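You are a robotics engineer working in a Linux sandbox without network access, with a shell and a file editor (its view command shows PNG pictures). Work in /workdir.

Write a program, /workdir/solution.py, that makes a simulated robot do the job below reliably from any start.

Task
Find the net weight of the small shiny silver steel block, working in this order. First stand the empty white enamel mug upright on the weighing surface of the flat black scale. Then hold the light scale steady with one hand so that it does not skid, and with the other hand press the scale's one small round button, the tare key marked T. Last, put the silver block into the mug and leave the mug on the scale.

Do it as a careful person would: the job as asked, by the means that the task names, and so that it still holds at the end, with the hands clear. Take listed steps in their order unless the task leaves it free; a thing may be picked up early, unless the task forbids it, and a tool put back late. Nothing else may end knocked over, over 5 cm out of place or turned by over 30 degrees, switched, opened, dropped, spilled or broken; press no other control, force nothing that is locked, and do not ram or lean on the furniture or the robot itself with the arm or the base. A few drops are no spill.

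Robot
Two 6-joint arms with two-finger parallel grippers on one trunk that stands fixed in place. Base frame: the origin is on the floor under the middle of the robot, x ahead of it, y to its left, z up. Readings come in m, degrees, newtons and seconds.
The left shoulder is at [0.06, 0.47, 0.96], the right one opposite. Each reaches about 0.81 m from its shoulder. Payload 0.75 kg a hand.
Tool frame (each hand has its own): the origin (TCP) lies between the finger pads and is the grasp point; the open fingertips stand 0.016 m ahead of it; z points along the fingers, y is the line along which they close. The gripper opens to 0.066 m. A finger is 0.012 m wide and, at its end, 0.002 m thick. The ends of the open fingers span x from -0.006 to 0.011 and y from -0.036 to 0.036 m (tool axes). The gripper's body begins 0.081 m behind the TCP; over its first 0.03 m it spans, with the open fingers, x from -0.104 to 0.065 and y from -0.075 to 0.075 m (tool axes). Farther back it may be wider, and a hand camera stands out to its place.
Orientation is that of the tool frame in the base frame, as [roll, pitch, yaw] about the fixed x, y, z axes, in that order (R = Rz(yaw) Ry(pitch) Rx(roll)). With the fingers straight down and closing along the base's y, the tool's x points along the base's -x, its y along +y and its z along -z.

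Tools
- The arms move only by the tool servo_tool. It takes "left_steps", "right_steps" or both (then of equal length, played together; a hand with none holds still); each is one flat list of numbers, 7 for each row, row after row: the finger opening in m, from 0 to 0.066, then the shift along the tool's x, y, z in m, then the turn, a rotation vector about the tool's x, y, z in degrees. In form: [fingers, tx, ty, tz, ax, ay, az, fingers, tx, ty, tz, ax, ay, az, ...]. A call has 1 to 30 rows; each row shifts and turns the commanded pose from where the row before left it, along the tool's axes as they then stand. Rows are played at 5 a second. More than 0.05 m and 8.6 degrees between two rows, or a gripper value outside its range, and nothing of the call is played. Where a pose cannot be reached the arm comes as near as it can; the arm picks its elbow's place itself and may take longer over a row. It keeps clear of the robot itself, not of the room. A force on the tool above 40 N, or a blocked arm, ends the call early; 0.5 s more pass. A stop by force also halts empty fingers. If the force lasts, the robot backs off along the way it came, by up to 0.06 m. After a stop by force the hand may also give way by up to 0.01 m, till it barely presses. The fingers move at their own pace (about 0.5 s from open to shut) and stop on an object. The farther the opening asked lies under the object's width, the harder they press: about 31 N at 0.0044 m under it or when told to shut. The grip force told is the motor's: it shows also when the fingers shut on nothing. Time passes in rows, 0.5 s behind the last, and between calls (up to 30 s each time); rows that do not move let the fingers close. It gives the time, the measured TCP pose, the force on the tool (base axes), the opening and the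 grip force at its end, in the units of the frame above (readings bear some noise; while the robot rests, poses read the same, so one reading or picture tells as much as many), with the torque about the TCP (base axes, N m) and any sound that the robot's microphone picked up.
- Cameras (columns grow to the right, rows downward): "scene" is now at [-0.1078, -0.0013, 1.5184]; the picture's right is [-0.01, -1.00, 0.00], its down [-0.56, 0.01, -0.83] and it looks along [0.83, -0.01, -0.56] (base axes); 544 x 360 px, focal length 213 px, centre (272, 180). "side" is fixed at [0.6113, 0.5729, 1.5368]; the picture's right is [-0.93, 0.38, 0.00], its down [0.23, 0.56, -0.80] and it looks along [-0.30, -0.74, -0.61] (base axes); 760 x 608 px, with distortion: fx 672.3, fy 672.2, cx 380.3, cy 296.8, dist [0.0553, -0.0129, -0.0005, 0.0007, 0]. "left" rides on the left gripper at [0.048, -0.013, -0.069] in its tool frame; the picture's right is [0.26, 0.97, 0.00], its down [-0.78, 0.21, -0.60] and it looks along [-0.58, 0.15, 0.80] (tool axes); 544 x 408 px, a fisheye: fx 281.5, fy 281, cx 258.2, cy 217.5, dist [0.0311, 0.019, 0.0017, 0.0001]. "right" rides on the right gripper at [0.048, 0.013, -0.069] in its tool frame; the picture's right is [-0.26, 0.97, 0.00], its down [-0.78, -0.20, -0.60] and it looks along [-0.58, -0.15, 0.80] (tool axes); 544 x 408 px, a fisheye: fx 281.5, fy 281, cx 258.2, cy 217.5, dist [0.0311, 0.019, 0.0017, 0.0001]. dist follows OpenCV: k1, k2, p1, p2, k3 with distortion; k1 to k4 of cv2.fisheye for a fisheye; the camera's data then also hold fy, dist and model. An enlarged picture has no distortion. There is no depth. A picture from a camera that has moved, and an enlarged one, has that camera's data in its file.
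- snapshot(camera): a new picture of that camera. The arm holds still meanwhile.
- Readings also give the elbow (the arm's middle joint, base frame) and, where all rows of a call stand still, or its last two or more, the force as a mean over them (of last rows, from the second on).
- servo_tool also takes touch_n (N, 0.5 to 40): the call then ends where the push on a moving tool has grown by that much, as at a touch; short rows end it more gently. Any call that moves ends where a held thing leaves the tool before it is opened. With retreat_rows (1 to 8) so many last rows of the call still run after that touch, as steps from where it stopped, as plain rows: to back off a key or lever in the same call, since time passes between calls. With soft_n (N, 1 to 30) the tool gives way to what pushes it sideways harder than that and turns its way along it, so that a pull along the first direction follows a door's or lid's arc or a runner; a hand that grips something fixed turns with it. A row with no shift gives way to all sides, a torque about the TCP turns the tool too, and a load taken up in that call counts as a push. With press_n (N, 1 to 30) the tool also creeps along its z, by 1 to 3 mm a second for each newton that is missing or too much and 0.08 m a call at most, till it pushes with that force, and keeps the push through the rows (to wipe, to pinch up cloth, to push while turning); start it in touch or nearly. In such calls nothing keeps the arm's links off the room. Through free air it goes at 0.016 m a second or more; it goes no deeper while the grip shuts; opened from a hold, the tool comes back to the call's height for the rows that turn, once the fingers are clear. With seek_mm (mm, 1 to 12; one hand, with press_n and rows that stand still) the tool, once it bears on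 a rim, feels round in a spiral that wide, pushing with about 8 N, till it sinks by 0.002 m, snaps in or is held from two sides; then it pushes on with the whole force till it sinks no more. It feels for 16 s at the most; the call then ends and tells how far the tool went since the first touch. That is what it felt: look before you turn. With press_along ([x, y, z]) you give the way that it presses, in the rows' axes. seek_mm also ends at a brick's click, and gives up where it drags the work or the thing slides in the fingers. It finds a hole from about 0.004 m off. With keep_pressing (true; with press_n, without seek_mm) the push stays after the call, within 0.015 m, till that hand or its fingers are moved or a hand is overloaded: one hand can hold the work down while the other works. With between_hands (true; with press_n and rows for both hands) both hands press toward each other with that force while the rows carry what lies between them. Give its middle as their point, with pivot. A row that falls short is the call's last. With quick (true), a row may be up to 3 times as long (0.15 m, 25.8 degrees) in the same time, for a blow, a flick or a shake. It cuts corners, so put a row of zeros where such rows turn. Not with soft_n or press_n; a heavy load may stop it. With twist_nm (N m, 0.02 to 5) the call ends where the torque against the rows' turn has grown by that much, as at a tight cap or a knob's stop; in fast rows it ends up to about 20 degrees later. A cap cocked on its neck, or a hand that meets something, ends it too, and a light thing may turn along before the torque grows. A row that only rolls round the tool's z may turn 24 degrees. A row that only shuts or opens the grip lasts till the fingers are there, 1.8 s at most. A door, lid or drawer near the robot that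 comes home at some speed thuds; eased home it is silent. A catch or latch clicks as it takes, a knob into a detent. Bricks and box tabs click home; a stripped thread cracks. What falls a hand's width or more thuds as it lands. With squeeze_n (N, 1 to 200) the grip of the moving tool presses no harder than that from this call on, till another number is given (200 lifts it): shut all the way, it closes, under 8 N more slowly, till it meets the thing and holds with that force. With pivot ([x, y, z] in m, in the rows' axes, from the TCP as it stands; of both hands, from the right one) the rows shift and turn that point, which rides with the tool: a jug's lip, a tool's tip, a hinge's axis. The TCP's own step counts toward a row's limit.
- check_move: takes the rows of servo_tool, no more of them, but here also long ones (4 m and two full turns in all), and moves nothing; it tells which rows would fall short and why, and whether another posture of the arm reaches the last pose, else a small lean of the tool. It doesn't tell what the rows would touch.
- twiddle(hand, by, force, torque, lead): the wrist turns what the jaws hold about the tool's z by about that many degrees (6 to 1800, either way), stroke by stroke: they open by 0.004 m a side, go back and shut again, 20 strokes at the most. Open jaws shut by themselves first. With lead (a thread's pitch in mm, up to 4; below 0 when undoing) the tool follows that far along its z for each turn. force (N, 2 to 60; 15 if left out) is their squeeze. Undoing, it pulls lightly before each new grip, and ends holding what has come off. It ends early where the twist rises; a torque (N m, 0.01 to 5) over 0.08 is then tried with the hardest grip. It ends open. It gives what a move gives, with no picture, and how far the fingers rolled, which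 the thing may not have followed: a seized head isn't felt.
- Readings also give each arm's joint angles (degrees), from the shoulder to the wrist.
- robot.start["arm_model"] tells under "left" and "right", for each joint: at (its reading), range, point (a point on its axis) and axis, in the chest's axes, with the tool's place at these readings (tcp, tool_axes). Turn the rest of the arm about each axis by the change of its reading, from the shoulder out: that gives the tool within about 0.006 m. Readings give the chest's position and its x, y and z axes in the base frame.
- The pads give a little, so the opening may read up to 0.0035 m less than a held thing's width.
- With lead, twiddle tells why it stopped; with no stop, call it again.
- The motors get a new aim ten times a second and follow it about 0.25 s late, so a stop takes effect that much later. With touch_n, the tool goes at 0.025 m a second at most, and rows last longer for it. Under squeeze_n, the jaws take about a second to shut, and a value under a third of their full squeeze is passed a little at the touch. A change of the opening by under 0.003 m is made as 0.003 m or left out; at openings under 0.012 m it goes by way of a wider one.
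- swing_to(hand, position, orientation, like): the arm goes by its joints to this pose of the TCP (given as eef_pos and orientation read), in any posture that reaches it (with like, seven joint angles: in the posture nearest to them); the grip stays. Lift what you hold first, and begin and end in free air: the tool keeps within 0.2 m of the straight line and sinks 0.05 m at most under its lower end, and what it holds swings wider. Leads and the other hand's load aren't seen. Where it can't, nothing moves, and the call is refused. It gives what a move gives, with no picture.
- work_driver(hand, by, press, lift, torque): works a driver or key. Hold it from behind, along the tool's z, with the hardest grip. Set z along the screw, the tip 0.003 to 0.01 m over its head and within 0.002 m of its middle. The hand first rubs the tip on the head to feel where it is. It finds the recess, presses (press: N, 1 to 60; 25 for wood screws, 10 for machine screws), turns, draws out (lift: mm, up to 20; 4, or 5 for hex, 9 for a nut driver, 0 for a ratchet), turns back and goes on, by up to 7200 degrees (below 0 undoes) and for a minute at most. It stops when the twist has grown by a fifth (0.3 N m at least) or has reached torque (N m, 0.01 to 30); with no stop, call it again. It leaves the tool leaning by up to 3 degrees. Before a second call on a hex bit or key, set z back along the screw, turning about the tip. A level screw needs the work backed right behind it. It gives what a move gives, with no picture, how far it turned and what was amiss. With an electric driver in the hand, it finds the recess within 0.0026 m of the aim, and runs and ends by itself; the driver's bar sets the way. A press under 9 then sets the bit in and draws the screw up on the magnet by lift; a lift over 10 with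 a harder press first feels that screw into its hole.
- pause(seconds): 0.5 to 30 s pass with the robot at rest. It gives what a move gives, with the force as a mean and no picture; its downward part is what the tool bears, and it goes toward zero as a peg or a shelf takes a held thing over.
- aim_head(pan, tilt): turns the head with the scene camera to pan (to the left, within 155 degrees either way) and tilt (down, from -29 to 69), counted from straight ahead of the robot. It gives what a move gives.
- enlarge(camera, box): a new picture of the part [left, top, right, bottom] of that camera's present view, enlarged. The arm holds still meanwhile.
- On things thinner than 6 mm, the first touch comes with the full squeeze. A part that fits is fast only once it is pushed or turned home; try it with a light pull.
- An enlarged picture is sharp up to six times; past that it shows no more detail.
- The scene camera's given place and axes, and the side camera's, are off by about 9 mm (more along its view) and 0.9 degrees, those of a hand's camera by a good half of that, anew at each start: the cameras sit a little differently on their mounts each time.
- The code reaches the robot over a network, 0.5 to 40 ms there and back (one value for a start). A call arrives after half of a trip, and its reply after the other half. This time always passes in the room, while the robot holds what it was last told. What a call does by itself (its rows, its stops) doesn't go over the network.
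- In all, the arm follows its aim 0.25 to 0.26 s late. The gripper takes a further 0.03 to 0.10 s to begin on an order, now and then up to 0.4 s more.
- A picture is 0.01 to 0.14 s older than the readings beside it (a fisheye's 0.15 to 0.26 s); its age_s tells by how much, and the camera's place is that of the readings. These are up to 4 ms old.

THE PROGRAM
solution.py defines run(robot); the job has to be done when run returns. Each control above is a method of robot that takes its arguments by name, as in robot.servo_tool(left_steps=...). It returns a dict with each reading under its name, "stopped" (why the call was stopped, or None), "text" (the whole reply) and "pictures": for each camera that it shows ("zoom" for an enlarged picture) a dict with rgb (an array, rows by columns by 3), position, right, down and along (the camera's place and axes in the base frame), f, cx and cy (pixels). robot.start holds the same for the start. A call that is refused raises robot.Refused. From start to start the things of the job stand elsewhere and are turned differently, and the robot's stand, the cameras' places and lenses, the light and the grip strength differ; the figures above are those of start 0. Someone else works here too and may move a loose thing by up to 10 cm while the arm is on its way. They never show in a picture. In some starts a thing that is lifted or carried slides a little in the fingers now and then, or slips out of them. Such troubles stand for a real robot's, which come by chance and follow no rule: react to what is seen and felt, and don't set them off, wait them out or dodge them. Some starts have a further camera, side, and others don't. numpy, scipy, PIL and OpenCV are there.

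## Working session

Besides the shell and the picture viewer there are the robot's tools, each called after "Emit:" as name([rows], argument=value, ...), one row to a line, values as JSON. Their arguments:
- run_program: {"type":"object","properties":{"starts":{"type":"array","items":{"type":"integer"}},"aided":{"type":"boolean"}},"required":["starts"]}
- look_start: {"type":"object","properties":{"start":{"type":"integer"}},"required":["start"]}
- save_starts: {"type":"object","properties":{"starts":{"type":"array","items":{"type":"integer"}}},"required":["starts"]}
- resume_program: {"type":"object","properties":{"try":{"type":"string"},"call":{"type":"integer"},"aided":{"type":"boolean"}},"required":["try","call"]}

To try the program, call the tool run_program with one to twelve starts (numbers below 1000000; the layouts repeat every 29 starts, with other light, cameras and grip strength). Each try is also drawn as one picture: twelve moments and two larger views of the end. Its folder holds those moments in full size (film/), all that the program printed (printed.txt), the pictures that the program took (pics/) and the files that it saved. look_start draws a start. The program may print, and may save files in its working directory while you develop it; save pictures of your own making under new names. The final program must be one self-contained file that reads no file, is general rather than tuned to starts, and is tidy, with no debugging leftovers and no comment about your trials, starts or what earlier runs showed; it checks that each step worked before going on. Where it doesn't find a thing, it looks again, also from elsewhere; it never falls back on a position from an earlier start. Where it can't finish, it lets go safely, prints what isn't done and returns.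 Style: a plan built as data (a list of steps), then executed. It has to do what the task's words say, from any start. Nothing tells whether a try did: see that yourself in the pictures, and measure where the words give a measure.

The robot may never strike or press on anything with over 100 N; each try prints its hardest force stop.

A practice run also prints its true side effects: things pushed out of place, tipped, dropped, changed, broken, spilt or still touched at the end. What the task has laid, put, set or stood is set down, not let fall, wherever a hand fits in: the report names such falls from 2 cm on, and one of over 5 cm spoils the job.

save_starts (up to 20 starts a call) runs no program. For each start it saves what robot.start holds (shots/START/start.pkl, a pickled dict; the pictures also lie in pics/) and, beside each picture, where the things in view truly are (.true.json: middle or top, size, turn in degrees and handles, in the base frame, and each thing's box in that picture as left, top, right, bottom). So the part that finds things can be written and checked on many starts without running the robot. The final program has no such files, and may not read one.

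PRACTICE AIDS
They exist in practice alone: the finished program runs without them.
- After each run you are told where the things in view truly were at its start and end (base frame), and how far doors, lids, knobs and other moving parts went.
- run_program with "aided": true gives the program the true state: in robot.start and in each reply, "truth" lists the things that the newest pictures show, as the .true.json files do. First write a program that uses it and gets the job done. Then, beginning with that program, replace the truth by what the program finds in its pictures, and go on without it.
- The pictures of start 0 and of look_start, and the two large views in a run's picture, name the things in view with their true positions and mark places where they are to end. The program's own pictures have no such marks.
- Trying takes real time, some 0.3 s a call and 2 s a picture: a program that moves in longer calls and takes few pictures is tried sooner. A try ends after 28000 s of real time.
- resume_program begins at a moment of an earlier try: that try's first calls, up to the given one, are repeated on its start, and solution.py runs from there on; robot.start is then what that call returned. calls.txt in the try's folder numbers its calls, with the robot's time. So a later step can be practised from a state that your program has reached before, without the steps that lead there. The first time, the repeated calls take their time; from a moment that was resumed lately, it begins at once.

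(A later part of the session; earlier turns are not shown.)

```bash
cd /workdir && cat src/p3_bench.py
```

```text
# ------------------------------------------------------------------------------------------- bench

HOVER, MUG_HOVER = 0.045, 0.08
GRID_STEP = 0.01
GRID = BENCH_Z * UP + lattice(*(np.arange(*span, GRID_STEP) for span in ((0.2, 0.85), (-0.55, 0.6), (0, 0.3))))

Choice = namedtuple("Choice", "cost index")


def least(costs, count):
    """The indices of the least finite costs, that many at most."""
    return np.argsort(costs)[:min(count, np.isfinite(costs).sum())]


class Bench:
    """What is known of the things on the bench, as the hand that last looked at the scale sees it."""

    def __init__(self):
        self.poses, self.kinds = {}, {"scale": SCALE, "mug": MUG}
        self.end_evidence = 0.0
        self.grid_corner = GRID[0, 0, 0]
        self.to_clutter = self.to_bare_edge = np.ones(GRID.shape[:3])

    @property
    def z(self):
        return self.poses["scale"].p[2] - SCALE_SIZE[2] if "scale" in self.poses else BENCH_Z

    def shift(self, by):
        self.poses = {name: pose.shifted(by) for name, pose in self.poses.items()}
        self.grid_corner = self.grid_corner + by

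    def without(self, name):
        rest = copy(self)
        rest.poses = {other: pose for other, pose in self.poses.items() if other != name}
        return rest

    def on_scale(self, places):
        return (np.abs(self.poses["scale"].inverse()(places)[..., :2]) < SCALE_SIZE[:2] / 2).all(axis=-1)

    def ground(self, place):
        """The height of what a thing at this place stands on."""
        return self.z + SCALE_SIZE[2] * self.on_scale(place)

    def masked(self, view, *names):
        """A copy of the view that leaves out these things."""
        view = view.copy()
        for name in self.poses.keys() & names:
            outline, height = self.kinds[name].edges[0], self.kinds[name].size[2]
            top = self.poses[name](outline.points + 0.004 * outline.outward)
            view.hide(np.vstack([top + 0.003 * UP, top - height * self.poses[name].R[:, 2]]))
            if name == "mug":
                view.hide(self.poses[name](box_points((0.04, -0.013, -0.07), (0.08, 0.013, -0.005))))
        return view

    def hide_overhang(self, view):
        """Leaves out the parts of the scale's outline that have no bare top beside them."""
        outline = SCALE.edges[0]
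        beside = self.poses["scale"](outline.points + 0.008 * outline.outward)
        for point in beside[self.lookup(self.to_bare_edge, beside) == 0]:
            view.hide(point + 0.015 * CORNERS)

    def right_way_round(self, view, scale):
        """The scale's pose with the display at the end that this and all earlier pictures speak for."""
        ends = [scale, scale * level((0, 0, 0), np.pi)]
        if "scale" in self.poses and np.cos(scale.yaw - self.poses["scale"].yaw) < 0:
            ends.reverse()
        total = self.end_evidence + display_evidence(view, ends[0]) - display_evidence(view, ends[1])
        self.end_evidence = abs(total)
        return ends[int(total < 0)]

    def map_clutter(self, view):
        """Takes as clutter whatever could stand, from the bench up, behind the bulky things in the view."""
        mark_bench(view)
        cells = GRID.reshape(len(GRID), -1, 3)
        bulky, bare = (view.at(name, cells).reshape(GRID.shape[:3]) > 0.5 for name in ("bulky", "bare"))
        standing = np.cumprod(bulky, axis=2).astype(bool)
        standing[-1, -1] = True
        self.grid_corner = GRID[0, 0, 0]
        self.to_clutter = GRID_STEP * distance_transform_edt(~standing)
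        self.to_bare_edge = GRID_STEP * distance_transform_edt(bare[:, :, :1])

    def lookup(self, table, points):
        cells = np.moveaxis((points - self.grid_corner) / GRID_STEP, -1, 0)
        return map_coordinates(table, cells, order=1, mode="nearest")

    def clutter_gap(self, points):
        return self.lookup(self.to_clutter, points)

    def distances(self, points):
        """How far the points are from each of the things."""
        found = {"bench": points[..., 2] - self.z}
        for name, pose in self.poses.items():
            local, size = pose.inverse()(points), self.kinds[name].size
            if name == "mug":
                found["mug"] = np.hypot(np.maximum(apart(local, 0) - MUG_OUTER, 0), np.maximum(local[..., 2], 0))
                found["handle"] = box_distance(local, (0.059, 0, -0.038), np.array([0.017, 0.009, 0.03]))
            else:
                found[name] = box_distance(local, -UP * size[2] / 2, size / 2)
        return found

    def blindness(self, cameras, target):
        """The cost of the mug standing between each camera and the target."""
        if target is None or "mug" not in self.poses or apart(self.poses["mug"].p, target) < MUG_OUTER:
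            return 0
        return 5 * np.maximum(1 - self.distances(np.linspace(target, cameras, 12))["mug"].min(axis=0) / 0.03, 0)

    def crowding(self, arm, poses, opening, touched=(), other=None, doubt=0.0):
        """The cost of how near the arm comes to things, which may lie off by doubt, in the poses and on its way."""
        stages = (poses, backed_off(poses, HOVER), arm.within_reach(poses.shifted(0.09 * UP), EASY_REACH))
        fingers, rest = map(np.hstack, zip(*(arm.shape(stage, opening) for stage in stages)))
        cost = np.zeros(len(poses.p))
        for points, comfort, exempt in ((fingers, 0.012, ("bench", *touched)), (rest, 0.025, ())):
            for name, distance in self.distances(points).items():
                if name not in exempt:
                    room = comfort / 2 if name == "bench" else comfort
                    cost += 5 * ramp(distance.min(axis=1) - doubt, room, room / 7)
            overlap = np.maximum(1 - self.clutter_gap(points) / (comfort + 0.015), 0) ** 2
            cost += 6 * overlap.max(axis=1) + 30 * overlap.mean(axis=1)
            if other is not None:
                gap = cKDTree(other).query(points, distance_upper_bound=0.08)[0].min(axis=1)
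                cost += 4 * ramp(gap.clip(0, 1), 0.07, 0.025)
        return cost

    def cheapest(self, arm, poses, cost, opening, hover=HOVER, watch=None, **surroundings):
        """The pose with the least sum of the given cost, the arm's strain, its camera's blindness and its crowding."""
        cost = cost + arm.effort(poses, hover) + self.blindness(backed_off(poses, hover)(arm.mount.pose.p), watch)
        order = least(cost, len(cost))
        best = Choice(np.inf, 0)
        for first in range(0, len(order), 150):
            chunk = order[first:first + 150]
            if cost[chunk[0]] >= best.cost:
                break
            total = cost[chunk] + self.crowding(arm, poses[chunk], opening, **surroundings)
            best = min(best, Choice(total.min(), chunk[total.argmin()]))
        return best


# ---------------------------------------------------------------------------------------- planning

HEADINGS = np.arange(0, 360, 10) * DEG
RELEASE_PLAY = 0.006
LAST_RESORT = 20  # a move that costs this much is made only if a hand-over doesn't help
SLIM = 0.03  # stands for the opening of fingers that come down shut
LEANING_REACH = 0.75  # from the shoulder to the fingertips, as seen from above
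MARGIN_SPOTS = box_points(SCALE_MARGIN - [0.012, 0.011, 0], SCALE_MARGIN + [0.012, 0.011, 0], (3, 3, 1))

# Grips are tool poses in the frame of the thing that they hold. A move's goal is a tool pose in the frame of
# the scale, or of the mug where the block goes into it. Holds, presses and pushes are in the scale's frame too.
Grips = namedtuple("Grips", "poses widths opening cost")
Move = namedtuple("Move", "cost arm grip width opening goal")
Tare = namedtuple("Tare", "cost holder hold pinched presser press")
Push = namedtuple("Push", "cost start way")


def plan_view(bench, arm, target, distance, shunned):
    """A pose from which the hand's camera sees the target steeply, and not as from the shunned places; or None."""
    heading, pitch, slant, farther = combinations(HEADINGS[::2], np.arange(-20, 61, 10) * DEG,
                                                  np.array([15, 22, 29]) * DEG, [1, 1.25, 1.6, 2.1])
    sight = np.column_stack([-np.sin(slant), 0 * slant, np.cos(slant)])
    poses = anchored(attitude(heading, pitch), arm.mount.pose.p + sight * distance * farther[:, None], target)
    sides = unit(poses(arm.mount.pose.p) - target)
    cost = 8 * ramp(angle_between(sides, UP), 0, 75 * DEG) + 1.5 * (farther - 1)
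    cost += ramp(poses.p[:, 2], target[2] + 0.08, target[2] + 0.04)
    for place in shunned:
        cost += 12 * np.maximum(1 - angle_between(sides, unit(place - target)) / (40 * DEG), 0)
    choice = bench.cheapest(arm, poses, cost, WIDE, hover=0, watch=target, doubt=0.02)
    return poses[choice.index] if choice.cost < np.inf else None


def rim_grips():
    """Pinches of the mug's wall, with the part of the fingers below the rim centred on the tangent."""
    heading, pitch, side = combinations(HEADINGS, np.array([-24, -12, 0, 12, 22, 30, 37]) * DEG, [1, -1])
    R = attitude(heading, pitch)
    tips = 0.04 * side[:, None] * R[..., 1] + (0.0215 * np.tan(pitch) - 0.002)[:, None] * ray(heading) - 0.022 * UP
    return Grips(anchored(R, TIP, tips), np.full(len(R), 0.006), 0.044, (pitch / (30 * DEG)) ** 2)


def block_grips(size):
    """Grips across the block; slanted ones let it hang lower than the fingers later on."""
    quarter, pitch = combinations(np.arange(4), np.array([-40, -25, 0, 25, 38, 50]) * DEG)
    heading, slant = quarter * np.pi / 2, np.sin(pitch)
    tips = -0.004 * slant[:, None] * ray(heading) + (0.005 * np.abs(slant) - 0.012)[:, None] * UP
    widths, opening = size[1 - quarter % 2], min(size[1] + 0.028, WIDE)
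    return Grips(anchored(attitude(heading, pitch), TIP, tips), widths, opening, 60 * (widths - size[1]))


def usable_grips(bench, arm, name):
    """The grips by which the arm can take a thing, with all that they cost."""
    grips = rim_grips() if name == "mug" else block_grips(bench.kinds[name].size)
    poses = bench.poses[name] * grips.poses
    cost = grips.cost + arm.effort(poses, HOVER)
    usable = np.isfinite(cost)
    if usable.any():
        touched = [name, "scale"] if bench.on_scale(bench.poses[name].p) else [name]
        cost[usable] += bench.crowding(arm, poses[usable], grips.opening, touched)
    usable = np.isfinite(cost)
    return Grips(grips.poses[usable], grips.widths[usable], grips.opening, cost[usable])


def plan_move(bench, arm, name, spots, spot_cost, taker=None):
    """The best way for the arm to take a thing and stand it on one of the spots.

    The mug's handle is kept out of the way; the block is left oblique to its taker, who then has the most grips.
    """
    grips = usable_grips(bench, arm, name)
    slants = grips.poses.R[:, 2, 0].round(2)
    shortlist = [i for slant in np.unique(slants) for i in least(np.where(slants == slant, grips.cost, np.inf), 6)]
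    grip, spot, yaw = combinations(shortlist, least(spot_cost, 30), HEADINGS)
    if not len(grip):
        return Move(np.inf, arm, *[None] * 4)
    R = turn(UP * yaw[:, None])
    tops = spots[spot] + UP * bench.kinds[name].size[2]
    goals = Pose(tops + (R @ grips.poses.p[grip][..., None])[..., 0], R @ grips.poses.R[grip])
    cost, rest = grips.cost[grip] + spot_cost[spot], bench.without(name)
    if name == "mug":
        handles = tops + 0.075 * ray(yaw) - 0.05 * UP
        cost += 2 * ramp(apart(handles, bench.poses["scale"](SCALE_KEY)), 0.12, 0)
        cost += 3 * ramp(np.minimum(rest.clutter_gap(handles), 0.03), 0.03, -0.001)
    else:
        cost += 3 * np.cos(2 * (yaw - bearing(tops - taker.shoulder))) ** 2
    cost, i = rest.cheapest(arm, goals, cost, grips.opening)
    goal = bench.poses["scale"].inverse() * goals[i]
    return Move(cost, arm, grips.poses[grip[i]], grips.widths[grip[i]], grips.opening, goal)


def plan_mug_to_pan(bench, arm):
    """The mug goes near the middle of the pan, drawn away from the key if a hand has to reach past it."""
    scale, away = bench.poses["scale"], unit((SCALE_PAN - SCALE_KEY) * [1, 1, 0])
    radius, angle = combinations([0, 0.01, 0.018], bearing(away) + np.arange(0, 360, 45) * DEG)
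    offsets = np.unique(radius[:, None] * ray(angle), axis=0)
    to_key, to_pan = min((apart(scale(SCALE_KEY), at), apart(scale(SCALE_PAN), at)) for at in SHOULDERS.values())
    ideal = 0.018 * away * (to_key > to_pan + 0.03)
    return plan_move(bench, arm, "mug", scale(SCALE_PAN + offsets), 1.5 * (apart(offsets, ideal) / 0.019) ** 2)


def plan_hand_over(bench, arm, name, taker):
    """A move of the thing to a free spot where the other arm reaches it well; the mug may wait on the scale."""
    spots = GRID[::2, ::2, 0].reshape(-1, 3) - GRID[0, 0, 0] + bench.grid_corner
    radius = bench.kinds[name].size[0] / 2
    cost = 3 * ramp(bench.lookup(bench.to_bare_edge, spots) - radius, 0.04, 0.0)
    for other, distance in bench.without(name).distances(spots + 0.01 * UP).items():
        if other != "bench":
            cost += 3 * ramp(distance - radius, 0.04, 0.012)
    if name == "mug":
        local = box_points([-0.036, -0.055, 0], [0.036, 0.061, 0], (5, 7, 1))
        spots = np.vstack([spots, bench.poses["scale"](local)])
        cost = np.append(cost, 1 + ramp(apart(local, SCALE_KEY) - radius, 0.05, 0.025))
    cost += 2.4 * ramp(apart(spots, arm.shoulder), 0.5, 0.72) + 8 * ramp(apart(spots, taker.shoulder), 0.55, 0.7)
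    cost += ramp(apart(spots, bench.poses[name].p), 0.04, 0.02)
    return plan_move(bench, arm, name, spots, cost, taker)


def lowest_fit(grip, width, size, pitch):
    """The tool's place, from the middle of the rim, that brings a held block lowest into the mug at heading nil."""
    R = attitude(0.0, pitch)
    fingers = finger_points(width + RELEASE_PLAY, 50).reshape(-1, 3) @ R.T
    block = grip.inverse()(box_points(-size / [2, 2, 1], size * [0.5, 0.5, 0])) @ R.T
    way_out = backed_off(Pose(R=R), 1).p
    for rim in np.arange(block[:, 2].min() + MUG_DEPTH - 0.004, block[:, 2].mean(), -0.002):
        inside = np.vstack([fingers[fingers[:, 2] < rim], block])
        entering = inside + np.maximum(rim - inside[:, 2:], 0) * way_out / way_out[2]
        middle, radius = cv2.minEnclosingCircle(np.vstack([inside, entering])[:, :2].astype(np.float32))
        if radius < MUG_INNER - 0.0015:
            return -np.array([*middle, rim]), MUG_DEPTH - rim + block[:, 2].mean() - BLOCK_SIZES[0][2] / 2
    return 0 * UP, np.inf


def plan_block_to_mug(bench, arm):
    """The grip on the block and the pose in the mug that leave it the least way to fall."""
    grips, pitches = usable_grips(bench, arm, "block"), np.arange(-32, 41, 8) * DEG
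    if not len(grips.cost):
        return Move(np.inf, arm, *[None] * 4)
    fits = [lowest_fit(grip, width, bench.kinds["block"].size, pitch)
            for grip, width in zip(grips.poses, grips.widths) for pitch in pitches]
    grip, pitch, heading = combinations(np.arange(len(grips.cost)), pitches, HEADINGS)
    places, falls = (np.repeat(values, len(HEADINGS), axis=0) for values in zip(*fits))
    places = (turn(UP * heading[:, None]) @ places[..., None])[..., 0]
    goals = Pose(bench.poses["mug"].p + places, attitude(heading, pitch))
    cost = grips.cost[grip] + 15 * ramp(falls, 0.015, 0.0735) + LAST_RESORT * (falls > 0.052)
    cost, i = bench.without("block").cheapest(arm, goals, cost, 0.03, hover=MUG_HOVER, touched=["mug"])
    goal = bench.poses["mug"].inverse() * goals[i]
    return Move(cost, arm, grips.poses[grip[i]], grips.widths[grip[i]], grips.opening, goal)


def fingertip_poses(points, banks):
    """Poses with the lowest edge of the shut fingers at each of the points, and the cost of their lean."""
    pitches = np.array([-30, -20, -10, 0, 10, 20, 30, 38, 45, 51, 56, 60]) * DEG
    point, heading, pitch, bank = combinations(np.arange(len(points)), HEADINGS, pitches, banks)
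    R = attitude(heading, pitch, bank)
    edges = TIP + np.clip(pitch / (10 * DEG), -1, 1)[:, None] * [0.005, 0, 0]
    return anchored(R, edges, points[point]), 3 * ramp(angle_between(R[..., 2], -UP), 0, 62 * DEG), points[point]


def margin_holds():
    """Fingertips pressed on the margin beside the display, where nothing is weighed, grouped by their lean."""
    poses, cost, points = fingertip_poses(MARGIN_SPOTS, [0])
    cost += ramp(apart(points, SCALE_MARGIN), 0, 0.017)
    sector = np.round(bearing(poses.R[..., 2]) / (45 * DEG)) % 8
    return [(poses[sector == k], cost[sector == k], False) for k in range(8)]


def corner_holds():
    """Pinches across each corner of the scale's plate; they are less firm, but do not weigh on it either."""
    skew, pitch = combinations(np.arange(-20, 21, 5) * DEG, np.arange(0, 57, 8) * DEG)
    cut = ray(45 * DEG - skew)
    d = (0.011 - 0.01 * np.sin(pitch)) / (np.cos(pitch) + 0.379 * np.sin(pitch))
    touch = np.column_stack([-0.0014 - 0.379 * d, 0 * d, TIP[2] - d])
    cost = 5 + 2 * (skew / (20 * DEG)) ** 2 + (pitch / (50 * DEG)) ** 2
    return [(anchored(attitude(bearing(-signs * cut[:, [1, 0, 2]]), pitch), touch,
                      signs * (SCALE_SIZE / 2 - 0.001 - 0.0235 * cut) - 0.002 * UP), cost, True) for signs in CORNERS]


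def plan_tare(bench, holder, presser):
    """The best way for one hand to hold the scale and for the other to get at the key."""
    scale = bench.poses["scale"]
    at_key = {"watch": scale(SCALE_KEY), "touched": ["scale"]}
    presses, press_cost, _ = fingertip_poses(SCALE_KEY[None], np.arange(-30, 31, 15) * DEG)
    alone = bench.cheapest(presser, scale * presses, press_cost, SLIM, **at_key).cost
    best = Tare(np.inf, holder, None, False, presser, None)
    for holds, cost, pinched in margin_holds() + corner_holds():
        opening = WIDE if pinched else SLIM
        if cost.min() + alone < best.cost:
            hold = bench.cheapest(holder, scale * holds, cost, opening, touched=["scale"])
            if hold.cost + alone < best.cost:
                other = np.vstack(holder.shape(scale * holds[hold.index], opening))
                press = bench.cheapest(presser, scale * presses, press_cost, SLIM, other=other, **at_key)
                total = hold.cost + press.cost
                if total < best.cost:
                    best = Tare(total, holder, holds[hold.index], pinched, presser, presses[press.index])
    return best


def way_into_reach(bench, arm):
    """The way from the nearest place where the arm could hold or press the scale to the end of its reach."""
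    places = bench.poses["scale"](np.vstack([SCALE_KEY, MARGIN_SPOTS, CORNERS * (SCALE_SIZE / 2 - 0.015)]))
    nearest = places[apart(places, arm.shoulder).argmin()]
    return apart(nearest, arm.shoulder) - LEANING_REACH, ray(bearing(arm.shoulder - nearest))


def plan_push(bench, arm, taker):
    """A short push on the middle of one of the scale's sides that brings it within the taker's reach."""
    scale, (lack, direction) = bench.poses["scale"], way_into_reach(bench, taker)
    rest, best = bench.without("scale"), Push(np.inf, None, None)
    for inward in ray(np.arange(4) * 90 * DEG):
        gain = direction @ scale.R @ inward
        if gain > 0.5:
            way = inward * np.clip(lack / gain + 0.015, 0.01, 0.04)
            outline = scale(SCALE.edges[0].points + way - 0.005 * UP)
            room = min(distance.min() for distance in rest.distances(outline).values())
            poses, cost, _ = fingertip_poses((-inward * (SCALE_SIZE / 2 + 0.022) - 0.012 * UP)[None], [0])
            cost += 10 * (1 - gain) + 5 * ramp(room, 0.008, 0) + 5 * ramp(rest.clutter_gap(outline).min(), 0.01, -0.005)
            choice = bench.cheapest(arm, scale * poses, cost, 0.0)
            if choice.cost < best.cost:
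                start = poses[choice.index]
                gap = bench.distances((scale * start)(finger_points(0.0, 40).reshape(-1, 3)))["scale"].min()
                best = Push(choice.cost, start, way + gap * inward)
    return best
```

```bash
cd /workdir && cat src/p2_arm.py; cat drop2.py; cat dev.py; cat mk; cat replay.py rp.py
```

```text
# -------------------------------------------------------------------------------------------- arms

SHOULDERS = {"left": np.array([0.06, 0.47, 0.96]), "right": np.array([0.06, -0.47, 0.96])}
UPPER_ARM, FOREARM, HAND = 0.3059, 0.30, 0.20
EASY_REACH, FULL_REACH = 0.572, 0.600  # from the shoulder to the wrist
FULL_BEND = 123 * DEG
WIDE, FULL_SQUEEZE = 0.066, 200
TIP = np.array([0.0035, 0.0, 0.016])
TRAVEL_Z = 1.06
RIGHT_HAND = np.vstack([
    box_points((-0.019, -0.075, -0.102), (0.019, 0.075, -0.075), (2, 9, 2)),     # the fingers' rail
    box_points((0.044, 0.005, -0.094), (0.064, 0.025, -0.075)),                  # the camera
    box_points((-0.112, -0.025, -0.14), (-0.035, 0.025, -0.092), (4, 3, 2)),     # the bracket opposite it
    box_points((-0.035, -0.035, -0.23), (0.035, 0.035, -0.11), (3, 3, 4))])      # the wrist
HAND_BODIES = {"left": RIGHT_HAND * [1, -1, 1], "right": RIGHT_HAND}

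# Angles run from the base's swing over shoulder, elbow, forearm twist and wrist bend to the tool's roll.
Posture = namedtuple("Posture", "angles wrist elbow axes stretch")


def ramp(value, easy, limit):
    """A cost that is nil up to easy, one at the limit and endless past it."""
    part = (value - easy) / (limit - easy)
    return np.where(part > 1, np.inf, np.maximum(part, 0) ** 2)


def attitude(heading, pitch=0.0, bank=0.0):
    """Tool axes with the fingers down and the camera behind them, then leaned ahead and aside."""
    angles = np.stack(np.broadcast_arrays(heading, -pitch, bank), axis=-1)
    return Rotation.from_euler("ZYX", angles).as_matrix() * [-1, 1, -1]


def finger_points(opening, count=10):
    """Points on the edges of the two fingers, in the tool frame."""
    d = 0.07 * np.linspace(0, 1, count) ** 1.3
    front, back, thickness = 0.0085 + 0.198 * d, -0.0014 - 0.379 * d, 0.0014 + np.minimum(0.445 * d, 0.03)
    edges = [(front, 0), (back, 0.108 * d), (front, thickness), (back, thickness)]
    return np.array([np.vstack([np.column_stack(np.broadcast_arrays(x, s * (opening / 2 + y), TIP[2] - d))
                                for x, y in edges]) for s in (1, -1)])


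def backed_off(pose, distance):
    """The pose that far back on the way in, which runs between the vertical and the fingers."""
    return pose.shifted(distance * unit(UP - pose.R[..., 2]))


class Arm:
    """One arm. Its readings come from the motors, so poses are corrected by the joint offsets learnt from pictures."""

    def __init__(self, robot, side):
        self.robot, self.side, self.shoulder = robot, side, SHOULDERS[side]
        self.clicks = 0
        self.take(robot.start)
        self.aim, self.opening, self.squeeze = self.reading, self.width, FULL_SQUEEZE
        self.offsets, self.doubt = np.zeros(5), np.diag(np.array([0.7, 2.5, 2, 2, 3]) * DEG) ** 2
        picture = robot.start["pictures"][side]
        self.mount = Fit(self.reading.inverse() * camera_of(picture), 0, 0, None)
        self.calibrate(picture)
        self.home = Pose(self.shoulder + [0.19, 0, 0.2], attitude(0.0))

    def take(self, reply):
        angles = Rotation.from_euler("xyz", reply[self.side + "_orientation"], degrees=True)
        self.reading, self.width = Pose(reply[self.side + "_eef_pos"], angles.as_matrix()), reply[self.side + "_width"]
        self.clicks += "click" in reply["text"].partition("heard")[2]

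    # The model; it takes one pose or a stack of them.

    def posture(self, pose):
        wrist = pose.p - HAND * pose.R[..., 2]
        span = wrist - self.shoulder
        stretch = np.linalg.norm(span, axis=-1)
        fold = np.arccos(np.clip((stretch ** 2 - UPPER_ARM ** 2 - FOREARM ** 2) / (2 * UPPER_ARM * FOREARM), -1, 1))
        lean = angle_between(unit(span), UP) - np.arctan2(FOREARM * np.sin(fold), UPPER_ARM + FOREARM * np.cos(fold))
        forearm = Rotation.from_euler("ZY", np.stack([bearing(span), lean + fold], axis=-1)).as_matrix()
        hand = np.swapaxes(forearm, -1, -2) @ pose.R
        angles = [bearing(span), lean, fold, bearing(hand[..., 2]), angle_between(hand[..., 2], UP),
                  np.arctan2(hand[..., 2, 1], -hand[..., 2, 0])]
        hinge = unit(np.cross(forearm[..., 2], pose.R[..., 2]))
        axes = np.stack(np.broadcast_arrays(UP, forearm[..., 1], forearm[..., 2], hinge, pose.R[..., 2]), axis=-1)
        return Posture(np.stack(angles, axis=-1), wrist, wrist - FOREARM * forearm[..., 2], axes, stretch)

    def pose_at(self, angles):
        swing, lean, fold, *hand = angles
        upper, forearm = (Rotation.from_euler("ZY", [swing, pitch]).as_matrix() for pitch in (lean, lean + fold))
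        R = forearm @ Rotation.from_euler("ZYZ", hand).as_matrix()
        return Pose(self.shoulder + UPPER_ARM * upper[:, 2] + FOREARM * forearm[:, 2] + HAND * R[:, 2], R)

    @property
    def pose(self):
        return Pose(self.reading.p, turn(self.posture(self.reading).axes @ self.offsets) @ self.reading.R)

    @property
    def camera(self):
        return self.pose * self.mount.pose

    def command_for(self, pose):
        return Pose(pose.p, turn(-self.posture(pose).axes @ self.offsets) @ pose.R)

    def neutral(self, place):
        return attitude(bearing(place - self.shoulder))

    def deflection(self, pose):
        """The turn from the attitude in which the wrist is not twisted; paths are straight in it."""
        return turn_of(np.swapaxes(self.neutral(pose.p), -1, -2) @ pose.R)

    def within_reach(self, pose, reach=FULL_REACH):
        span = pose.p - HAND * pose.R[..., 2] - self.shoulder
        flat = span * [1, 1, 0]
        excess = np.linalg.norm(flat, axis=-1) - np.sqrt(np.maximum(reach ** 2 - span[..., 2] ** 2, 0.01))
        return pose.shifted(-unit(flat) * np.maximum(excess, 0)[..., None])

    def within_bend(self, pose):
        joints = self.posture(pose)
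        R = turn(-joints.axes[..., 3] * np.maximum(joints.angles[..., 4:5] - FULL_BEND, 0)) @ pose.R
        return Pose(joints.wrist + HAND * R[..., 2], R)

    def outstretched(self, pose):
        return self.posture(pose).stretch > EASY_REACH - 0.027

    def strain(self, pose):
        """How near the pose is to the ends of the joints' ranges."""
        command = self.command_for(pose)
        joints = self.posture(command)
        twist, bend, roll = np.abs(np.moveaxis(joints.angles[..., 3:], -1, 0)) / DEG
        roll = np.maximum(roll, np.linalg.norm(self.deflection(command), axis=-1) / DEG)
        return (2 * ramp(joints.stretch, 0.53, FULL_REACH) + 6 * ramp(joints.stretch, EASY_REACH, FULL_REACH - 0.002)
                + ramp(joints.stretch, 0.32, 0.2) + ramp(bend, 105, 122) + ramp(bend, 30, 10)
                + ramp(twist, 40, 100) + ramp(roll, 90, 165))

    def effort(self, pose, hover):
        """The strain in the pose and on the way in to it."""
        return 0.7 * self.strain(pose) + 0.5 * self.strain(backed_off(pose, hover))

    def shape(self, pose, opening):
        """Points on the fingers, and on the rest of the hand and the forearm."""
        joints = self.posture(pose)
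        line = np.moveaxis(np.linspace(joints.wrist, joints.elbow, 7), 0, -2)
        forearm = [line + 0.035 * side[..., None, :] for side in (UP, -UP, joints.axes[..., 1], -joints.axes[..., 1])]
        rest = np.concatenate([pose(HAND_BODIES[self.side]), *forearm], axis=-2)
        return pose(finger_points(opening).reshape(-1, 3)), rest

    # Looking.

    def calibrate(self, picture):
        if self.width > WIDE - 0.002 and self.mount.share < 0.9:
            self.mount = max(self.mount, fit_mount(picture, self.mount.pose, self.width), key=lambda f: f.count)

    def view(self):
        self.take(self.robot.pause(seconds=0.5))
        picture = self.robot.snapshot(camera=self.side)["pictures"][self.side]
        self.calibrate(picture)
        view = View(picture, self.camera)
        for finger in finger_points(self.width):
            view.hide(self.pose(finger))
        return view

    def lean_doubt(self):
        axes = self.posture(self.reading).axes
        return np.sqrt(np.diag(axes @ self.doubt @ axes.T)[:2].max()) + 0.3 * DEG

    def learn_lean(self, seen, yaw):
        """Updates the joint offsets from the fit of a level thing of known yaw; slanted sights count less."""
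        axes = self.posture(self.reading).axes
        slant = np.sin(angle_between(unit(self.camera.p - seen.pose.p), UP))
        noise = 2 * seen.covariance[3:, 3:] + np.diag(np.array([0.3, 0.3, 1.5]) * DEG + 1.5 * DEG * slant ** 2) ** 2
        gain = self.doubt @ axes.T @ np.linalg.inv(axes @ self.doubt @ axes.T + noise)
        self.offsets += gain @ turn_of(turn(UP * yaw) @ seen.pose.R.T)
        self.doubt -= gain @ axes @ self.doubt

    # Moving.

    def between(self, start, goal, pace):
        """Commands from start to goal, at most pace and 7 degrees apart."""
        def at(parts):
            places = start.p + parts[:, None] * (goal.p - start.p)
            turns = self.deflection(start) + parts[:, None] * (self.deflection(goal) - self.deflection(start))
            reach = np.interp(parts, [0, 1], [self.posture(end).stretch for end in (start, goal)])
            poses = Pose(places, self.neutral(places) @ turn(turns))
            return self.within_bend(self.within_reach(poses, np.maximum(reach, EASY_REACH)))

        parts = np.linspace(0, 1, 101)
        fine = at(parts)
        moves = np.linalg.norm(np.diff(fine.p, axis=0), axis=1) / pace
        turns = np.linalg.norm(turn_of(fine.R[1:] @ np.swapaxes(fine.R[:-1], 1, 2)), axis=1) / (7 * DEG)
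        effort = np.cumsum([0, *np.maximum(moves, turns) + 1e-9])
        return list(at(np.interp(np.linspace(0, effort[-1], int(effort[-1]) + 2)[1:], effort, parts)))

    def joint_by_joint(self, goal):
        """Commands to the goal in which the shoulder and the elbow first both lift and then both lower."""
        start = self.posture(self.aim)
        now, end = start.angles[1:3], self.posture(goal).angles[1:3]
        top, slack = np.minimum(now, end), np.array([2, 0.7]) * DEG
        stations, commands = [now, now - slack, top - slack, top, end], []
        for first, last in zip(stations, stations[1:]):
            for joints in [*np.linspace(first, last, int(np.abs(last - first).max() / DEG) + 2)[1:], last, last]:
                wrist = self.posture(self.pose_at([start.angles[0], *joints, *start.angles[3:]])).wrist
                commands.append(self.aim.shifted(wrist - start.wrist))
        return commands + self.between(commands[-1], goal, 0.02)

    def play(self, commands, **options):
        """Plays the commands.

        Where the shoulder and the elbow of an outstretched arm turn against each other, their friction can read as
        an overload; the arm then goes on joint by joint.
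        """
        stops = 0
        while commands:
            batch, rows = commands[:30], []
            for before, command in zip([self.aim, *batch], batch):
                step = before.inverse() * command
                rows += [np.clip(self.opening, 0, WIDE), *step.p, *turn_of(step.R) / DEG]
            reply = self.robot.servo_tool(**{self.side + "_steps": [float(v) for v in rows]}, **options)
            self.take(reply)
            fell_short = "out of reach" in reply["text"] and batch[-1] is not self.aim
            if not (reply["stopped"] or fell_short):
                self.aim, commands = batch[-1], commands[30:]
                continue
            self.aim, stops, by_force = self.reading, stops + 1, "force" in (reply["stopped"] or "")
            if by_force or fell_short:
                self.swing(self.within_bend(self.reading.shifted(0.012 * UP)), reply[self.side + "_joint angles"])
            if stops > 2 or not (by_force and self.outstretched(self.reading)):
                raise Setback(f"the {self.side} arm was stopped: {reply['stopped'] or 'out of reach'}")
            nearest = np.argmin([np.linalg.norm(command.p - self.aim.p) for command in batch])
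            goal, *rest = list(dropwhile(self.outstretched, commands[nearest + 1:])) or commands[-1:]
            commands = self.joint_by_joint(goal) + rest

    def swing(self, command, like):
        """Sets the command outright; after a stop it is known only roughly, as the arm has sagged since."""
        angles = Rotation.from_matrix(command.R).as_euler("xyz", degrees=True).tolist()
        self.take(self.robot.swing_to(hand=self.side, position=command.p.tolist(), orientation=angles, like=like))
        self.aim = command

    def go(self, *stations, pace=0.04):
        """Moves the command through the stations, with a short halt at each so as not to cut corners."""
        commands = []
        for station in stations:
            commands += commands[-1:] * 2 + self.between((commands or [self.aim])[-1], station, pace)
        self.play(commands)

    def raised(self, pose):
        lowest = min(points[:, 2].min() for points in self.shape(pose, WIDE))
        return self.within_reach(pose.shifted(UP * max(TRAVEL_Z - lowest, 0)), EASY_REACH)

    def travel(self, goal, opening=None, pace=0.04):
        """Goes up, across above everything and down to the goal."""
        self.opening = self.opening if opening is None else opening
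        self.go(self.raised(self.aim), self.raised(self.command_for(goal)), pace=pace)
        self.nudge(goal, pace)

    def nudge(self, goal, pace=0.012):
        """Moves to a near goal, allowing for how each soft joint trails its command in the way that it has to turn."""
        goal = self.within_reach(self.command_for(goal))
        wanted, now, aimed = (self.posture(pose).angles for pose in (goal, self.reading, self.aim))
        lag, lever = aimed - now, apart(self.reading.p, self.shoulder)
        forward = np.maximum(lag, np.array([0.1, -0.5, 0, 0.1, 0.1, 0.1]) * DEG)
        backward = np.minimum(lag, np.array([-0.1, -3.3 * lever, -0.7, -0.1, -0.2, -0.1]) * DEG)
        lag = np.select([wanted - now > 0.1 * DEG, wanted - now < -0.1 * DEG], [forward, backward], lag)
        taut = self.between(self.aim, self.pose_at(now + lag), 0.04)
        self.play(taut + self.between(taut[-1], self.pose_at(wanted + lag), pace))

    def settle(self):
        """Centres the command in the play of the joints' friction, so that the arm does not creep."""
        lag = np.array([0, -0.2 - 2 * apart(self.reading.p, self.shoulder), -0.4, 0, 0, 0]) * DEG
        self.go(self.pose_at(self.posture(self.reading).angles + lag))

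    @property
    def bearing_on(self):
        """How far the hand is above its command; it hangs below it unless something bears it."""
        return self.reading.p[2] - self.aim.p[2]

    def height_over(self, goal):
        return (self.pose(TIP) - goal(TIP))[2]

    def approach(self, goal, stages=(0.025, 0.01, 0.003, 0)):
        """Creeps down to the goal until it is there or touches something; returns the height that it lacks."""
        climb = (backed_off(goal, 1).p - goal.p)[2]
        for stage in stages:
            for _ in range(2 if stage else 5):
                way = self.height_over(goal) / climb
                station = backed_off(goal, np.clip(way, -0.003, stage or max(way - 0.004, 0)))
                if np.linalg.norm(station(TIP) - self.pose(TIP)) < 0.0015 + 0.25 * stage or self.bearing_on > 0.003:
                    break
                self.nudge(station)
        return self.height_over(goal)

    def press(self, goal, depth, until_click=False):
        """Goes down on the goal in small steps until the command lies that deep under the hand; tells of a click."""
        clicks, height = self.clicks, np.inf
        for _ in range(20):
            if self.bearing_on > depth or (until_click and self.clicks > clicks):
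                return self.clicks > clicks
            sinking, height = self.height_over(goal) < height - 0.0015, self.height_over(goal)
            if height < -0.011:
                break
            aside = (goal(TIP) - self.pose(TIP)) * [1, 1, 0] * (sinking and self.bearing_on < 0)
            self.nudge(self.pose.shifted(unit(aside) * max(np.linalg.norm(aside) - 0.002, 0) - 0.003 * UP), pace=0.002)
        raise Setback(f"the {self.side} hand found nothing to press on")

    def grip(self, opening, squeeze=FULL_SQUEEZE):
        options = {} if squeeze == self.squeeze else {"squeeze_n": squeeze}
        self.opening, self.squeeze = opening, squeeze
        self.play([self.aim] * (3 if squeeze == FULL_SQUEEZE else 7), **options)

    def let_go(self):
        self.grip(min(self.width + 0.024, WIDE))

    @property
    def parked(self):
        return self.aim is self.home

    def park(self):
        """Withdraws to beside the shoulder, where the head's view of the bench is free."""
        if self.parked:
            return
        if self.aim.p[2] < TRAVEL_Z + 0.05:
            self.nudge(backed_off(self.pose, 0.05))
            self.go(self.raised(self.aim))
            self.opening = WIDE
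            self.go(self.home)
        self.swing(self.home, like=[0, 0, 0, 70, 0, 110, 0])


# dev: let the block fall on its way, several times
_drops = []; _armed = []
_ci = Job.close_in
def _close_in(j, arm, name, *a, **k):
    if j.load and j.load.name == 'block' and name == 'mug' and len(_drops) < 4:
        _armed.append(j)
    return _ci(j, arm, name, *a, **k)
Job.close_in = _close_in
_play = Arm.play
def _pl(a, commands, **o):
    if not _armed: return _play(a, commands, **o)
    j = _armed.pop(); rng = np.random.default_rng(int(abs(a.aim.p[0]) * 1e6)); k = int(rng.integers(2, min(len(commands), 26) + 1)); rows = []
    batch = commands[:k + 1]; batch += batch[-1:] * 2
    for i, (before, c) in enumerate(zip([a.aim, *batch], batch)):
        s = before.inverse() * c; rows += [0 if i < k else .06, *s.p, *turn_of(s.R) / DEG]
    a.take(a.robot.servo_tool(**{a.side + '_steps': [float(v) for v in rows]})); a.aim, a.opening = batch[-1], .06
    j.load = None; _drops.append(k); a.take(a.robot.pause(seconds=1)); a.robot.snapshot(camera='scene')
    o = _T.get('steel spacer block'); _say('DROP row %d/%d' % (k, len(commands)), a.pose.p * 1e3, o and (o['centre'], o.get('tilt')), 'mug', _T['enamel mug']['centre'], _T['enamel mug'].get('tilt'))
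    raise Setback('dev drop')
Arm.play = _pl


# ======================================================================================= DEV ONLY
import pickle as _pk, time as _time, traceback as _tb
np.set_printoptions(precision=1, suppress=True, linewidth=200)
_T = {}; _LOG = []; _now = [0]
def _say(*a): open('notes.txt', 'a').write('%3d %5.1f ' % (len(_LOG), _now[0]) + ' '.join(str(v) for v in a) + '\n')
def _things(r):
    t = r.get('truth') or []
    return {o['name']: o for o in (t['things'] if isinstance(t, dict) and 'things' in t else t)}
def _true(name):
    o = _T.get({'scale': 'parts scale', 'mug': 'enamel mug', 'block': 'steel spacer block'}[name])
    if not o: return None
    p = np.array(o['centre']) + UP * o['size'][2] / 2
    if name == 'mug': p = p - .016 * ray(o['yaw'] * DEG)
    return level(p, o['yaw'] * DEG)
class _Proxy:
    def __init__(s, r): s._r = r; s.start = r.start; s.Refused = r.Refused; _T.update(_things(r.start))
    def __getattr__(s, n):
        f = getattr(s._r, n)
        def g(**k):
            try: r = f(**k)
            except s._r.Refused as e: _say('REFUSED', n, e); raise
            _T.update(_things(r)); _now[0] = r.get('t', _now[0])
            keep = dict(r)
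            if n not in ('snapshot', 'enlarge'): keep.pop('pictures', None)
            _LOG.append((n, '', k, keep))
            if r.get('stopped') or 'heard' in r.get('text', ''): _say('   !!', n, r.get('stopped'), r['text'].partition('heard')[2][:60].replace('\n', ' '))
            return r
        return g
def _wrap(cls, name, after):
    f = getattr(cls, name)
    def g(*a, **k):
        out = f(*a, **k); after(out, *a, **k); return out
    setattr(cls, name, g)
def _desc(a, P):
    j = a.posture(P); return '%s[t%d r%d s%.3f]' % (a.side[0], angle_between(P.R[:, 2], -UP) / DEG, j.angles[5] / DEG, j.stretch)
def _errs(job):
    out = []
    for n, P in job.bench.poses.items():
        t = _true(n)
        if t is not None:
            m = 180 if n == 'block' else 360
            out += [n, (P.p - t.p) * 1e3, '%.1f' % (((P.yaw - t.yaw) / DEG + m / 2) % m - m / 2)]
        else: out += [n, P.p * 1e3]
    return out
_wrap(Arm, 'nudge', lambda o, a, goal, *x, **k: _say('     nudge', a.side[0], 'miss', (a.pose(TIP) - goal(TIP)) * 1e3, 'sag', (a.reading.p - a.aim.p) * 1e3, 'rot', turn_of(a.pose.R @ goal.R.T) / DEG, 'F', _LOG[-1][3][a.side + '_wrist_force'], 'w', a.width))
_wrap(Arm, 'travel', lambda o, a, goal, *x, **k: _say('   travel', _desc(a, goal), goal.p * 1e3, 'sag', (a.reading.p - a.aim.p) * 1e3, 'rot', turn_of(a.pose.R @ goal.R.T) / DEG))
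_wrap(Arm, 'grip', lambda o, a, *x, **k: _say('   grip', a.side[0], x, 'w', a.width, _LOG[-1][3][a.side + '_gripper_force'], 'sag', (a.reading.p - a.aim.p) * 1e3))
_wrap(Arm, 'learn_lean', lambda o, a, seen, yaw: _say('     lean', a.side[0], 'seen', turn_of(turn(UP * yaw) @ seen.pose.R.T) / DEG, 'sd', np.sqrt(np.diag(seen.covariance)[3:]) / DEG, 'offs', a.offsets / DEG))
_wrap(Job, 'survey', lambda o, j: _say('SURVEY', *_errs(j), 'end %.1f' % j.bench.end_evidence))
_wrap(Job, 'measure', lambda o, j, a, n, *x, **k: _say('  MEASURE', a.side[0], n, 'ok' if o else 'FAILED', *_errs(j)))
_wrap(Arm, 'press', lambda o, a, goal, *x, **k: _say('   READ press', a.side[0], o, 'miss', (a.pose(TIP) - goal(TIP)) * 1e3, 'bear %.1f' % (a.bearing_on * 1e3), 'F', _LOG[-1][3][a.side + '_wrist_force'], 'scale', _T and _true('scale').p * 1e3))
_wrap(Job, 'weigh', lambda o, j: _say('READ weigh', o, 'scale', _T and _true('scale').p * 1e3))
_wrap(Job, 'check_hold', lambda o, j, p: _say('   READ hold', p.pinched, 'w', p.holder.width, 'bear %.1f' % (p.holder.bearing_on * 1e3), 'scale', _T and _true('scale').p * 1e3))
_best_fit = best_fit
def best_fit(view, kind, poses, spread):
    kn = 'scale' if kind is SCALE else 'mug' if kind is MUG else 'block'
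    poses = list(poses); f = _best_fit(view, kind, poses, spread)
    _LOG.append(('locate', kn, dict(camera=(view.camera.p, view.camera.R), poses=[(P.p, P.R) for P in poses], spread=spread, size=kind.size, clear=np.packbits(view.maps['clear'] > 0)), dict(points=None if not f else view.project(f.pose(np.vstack([e.points for e in kind.edges]))))))
    _say('     locate', kn, f and '%.2f %d/%d sd %.1f' % (f.share, f.count, len(kind.edges[0].points), 1e3 * np.trace(f.covariance[:2, :2]) ** .5)); return f
_cp = Job.check_place
def _check_place(j, view, name, known):
    f = locate(view, j.bench.kinds[name], known, (0.11, 0.11))
    _say('   READ place', name, 'hand' if view.lens.get('model') == 'fisheye' else 'head', f and ('%.2f %d off %.0f' % (f.share, f.count, 1e3 * apart(f.pose.p, known))))
    return _cp(j, view, name, known)
Job.check_place = _check_place
_feasible = feasible
def feasible(plan, trouble):
    _say('  plan', type(plan).__name__, '%.1f' % plan.cost, *(['goal t%d' % (angle_between(plan.goal.R[:, 2], -UP) / DEG), 'grip t%d' % (angle_between(plan.grip.R[:, 2], -UP) / DEG)] if isinstance(plan, Move) and plan.cost < np.inf else [plan.holder.side, plan.pinched] if isinstance(plan, Tare) else []))
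    return _feasible(plan, trouble)
_pick = Job.pick
def _pk2(j, name, plan):
    _say('  plan pick', name, '%.1f' % plan.cost, 'goal t%d' % (angle_between(plan.goal.R[:, 2], -UP) / DEG), 'grip t%d' % (angle_between(plan.grip.R[:, 2], -UP) / DEG)); return _pick(j, name, plan)
Job.pick = _pk2
_init = Setback.__init__
def _sb(s, *a): _init(s, *a); _say('SETBACK', *a)
Setback.__init__ = _sb
_run = run
def run(robot):
    try: _run(_Proxy(robot))
    except Exception: _say(_tb.format_exc()); raise
    finally: _say('END'); _pk.dump(_LOG, open('log.pkl', 'wb'))
#!/bin/bash
cd /workdir; cat src/p[0-9]_*.py > lib.py
if [ "$1" = final ]; then cp lib.py solution.py; else cat lib.py dev.py $2 > solution.py; fi
python3 -c "import solution" && wc -l lib.py
# replay a try's looks offline: Replay(run).hand('227_left','block') / .head(212)
import sys,json,numpy as np,cv2,importlib,os
m=importlib.import_module(os.environ.get('LIB','lib'))
from rp import pic
from truth import start
from scipy.spatial.transform import Rotation
np.set_printoptions(precision=1,suppress=True,linewidth=170)
S0=start(0)
NOM={s:m.Pose(S0[s+'_eef_pos'],Rotation.from_euler('xyz',S0[s+'_orientation'],degrees=True).as_matrix()).inverse()*m.camera_of(S0['pictures'][s]) for s in m.SHOULDERS}
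def reply(side,p,width=.066):
    P=m.camera_of(p)*NOM[side].inverse()
    return {side+'_eef_pos':P.p,side+'_orientation':Rotation.from_matrix(P.R).as_euler('xyz',degrees=True),side+'_width':width,'text':'','pictures':{side:p}}
class Replay:
    def __init__(s,run):
        s.run=run; a,b=(reply(x,pic(run,'000_'+x)) for x in m.SHOULDERS); s.start={**a,**b,'pictures':{**a['pictures'],**b['pictures']}}
        s.job=m.Job(s)
    def pause(s,**k): return s.now
    def snapshot(s,**k): return s.now
    def head(s,n):
        j=s.job; p=pic(s.run,'%03d_zoom'%n); v=m.View(p,m.camera_of(p))
        j.find_scale(v,m.WORK_MIDDLE,m.WORK_SPAN); j.find_mug(v,m.WORK_MIDDLE,m.WORK_SPAN)
        j.bench.map_clutter(j.bench.masked(v,'scale','mug')); j.find_block_on_bench(v,m.WORK_MIDDLE,m.WORK_SPAN)
    def arm(s,name):
        side=name.split('_')[1]; s.now=reply(side,pic(s.run,name)); arm=s.job.arms[side=='right']
        o=s.job.other(arm); o.aim=o.home; return arm
    def hand(s,name,thing): return s.job.measure(s.arm(name),thing)
# replay survey on saved zooms: rp.py RUN n1 n2 ...
import sys,json,numpy as np,cv2
from PIL import Image
import lib; from lib import *
from mont import mont
np.set_printoptions(precision=1,suppress=True,linewidth=170)
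def pic(run,name):
    d=json.load(open(f'{run}/pics/{name}.json')); d['rgb']=np.array(Image.open(f'{run}/pics/{name}.png').convert('RGB')); return d
if __name__=='__main__':
    run=sys.argv[1]; job=Job.__new__(Job); job.bench=Bench(); job.looks=[]; ims=[]; lab=[]
    for n in sys.argv[2:]:
        p=pic(run,'%03d_zoom'%int(n)); v=View(p,camera_of(p))
        ok=job.find_scale(v,WORK_MIDDLE,WORK_SPAN); m=job.find_mug(v,WORK_MIDDLE,WORK_SPAN); b=job.bench
        S,M=b.poses['scale'],b.poses['mug']
        print(n,ok,m,'scale',S.p*1e3,'%.0f'%(S.yaw/DEG),'ev %.2f'%b.end_evidence,'mug',M.p*1e3,'off',(S.inverse()(M.p)-SCALE_PAN)*1e3,job.mug_stands())
        im=p['rgb'].copy()
        for P,K,c in((S,SCALE,(0,255,0)),(M,MUG,(255,0,255))):
            for u in v.project(P(np.vstack([e.points for e in K.edges]))): cv2.circle(im,(int(u[0]),int(u[1])),0,c,-1)
        u=v.project(S.p).astype(int); ims.append(cv2.resize(im[max(u[1]-70,0):u[1]+50,max(u[0]-80,0):u[0]+80],None,fx=2,fy=2)); lab.append(n)
    mont(ims,'/tmp/b.png',4,1,lab)
```

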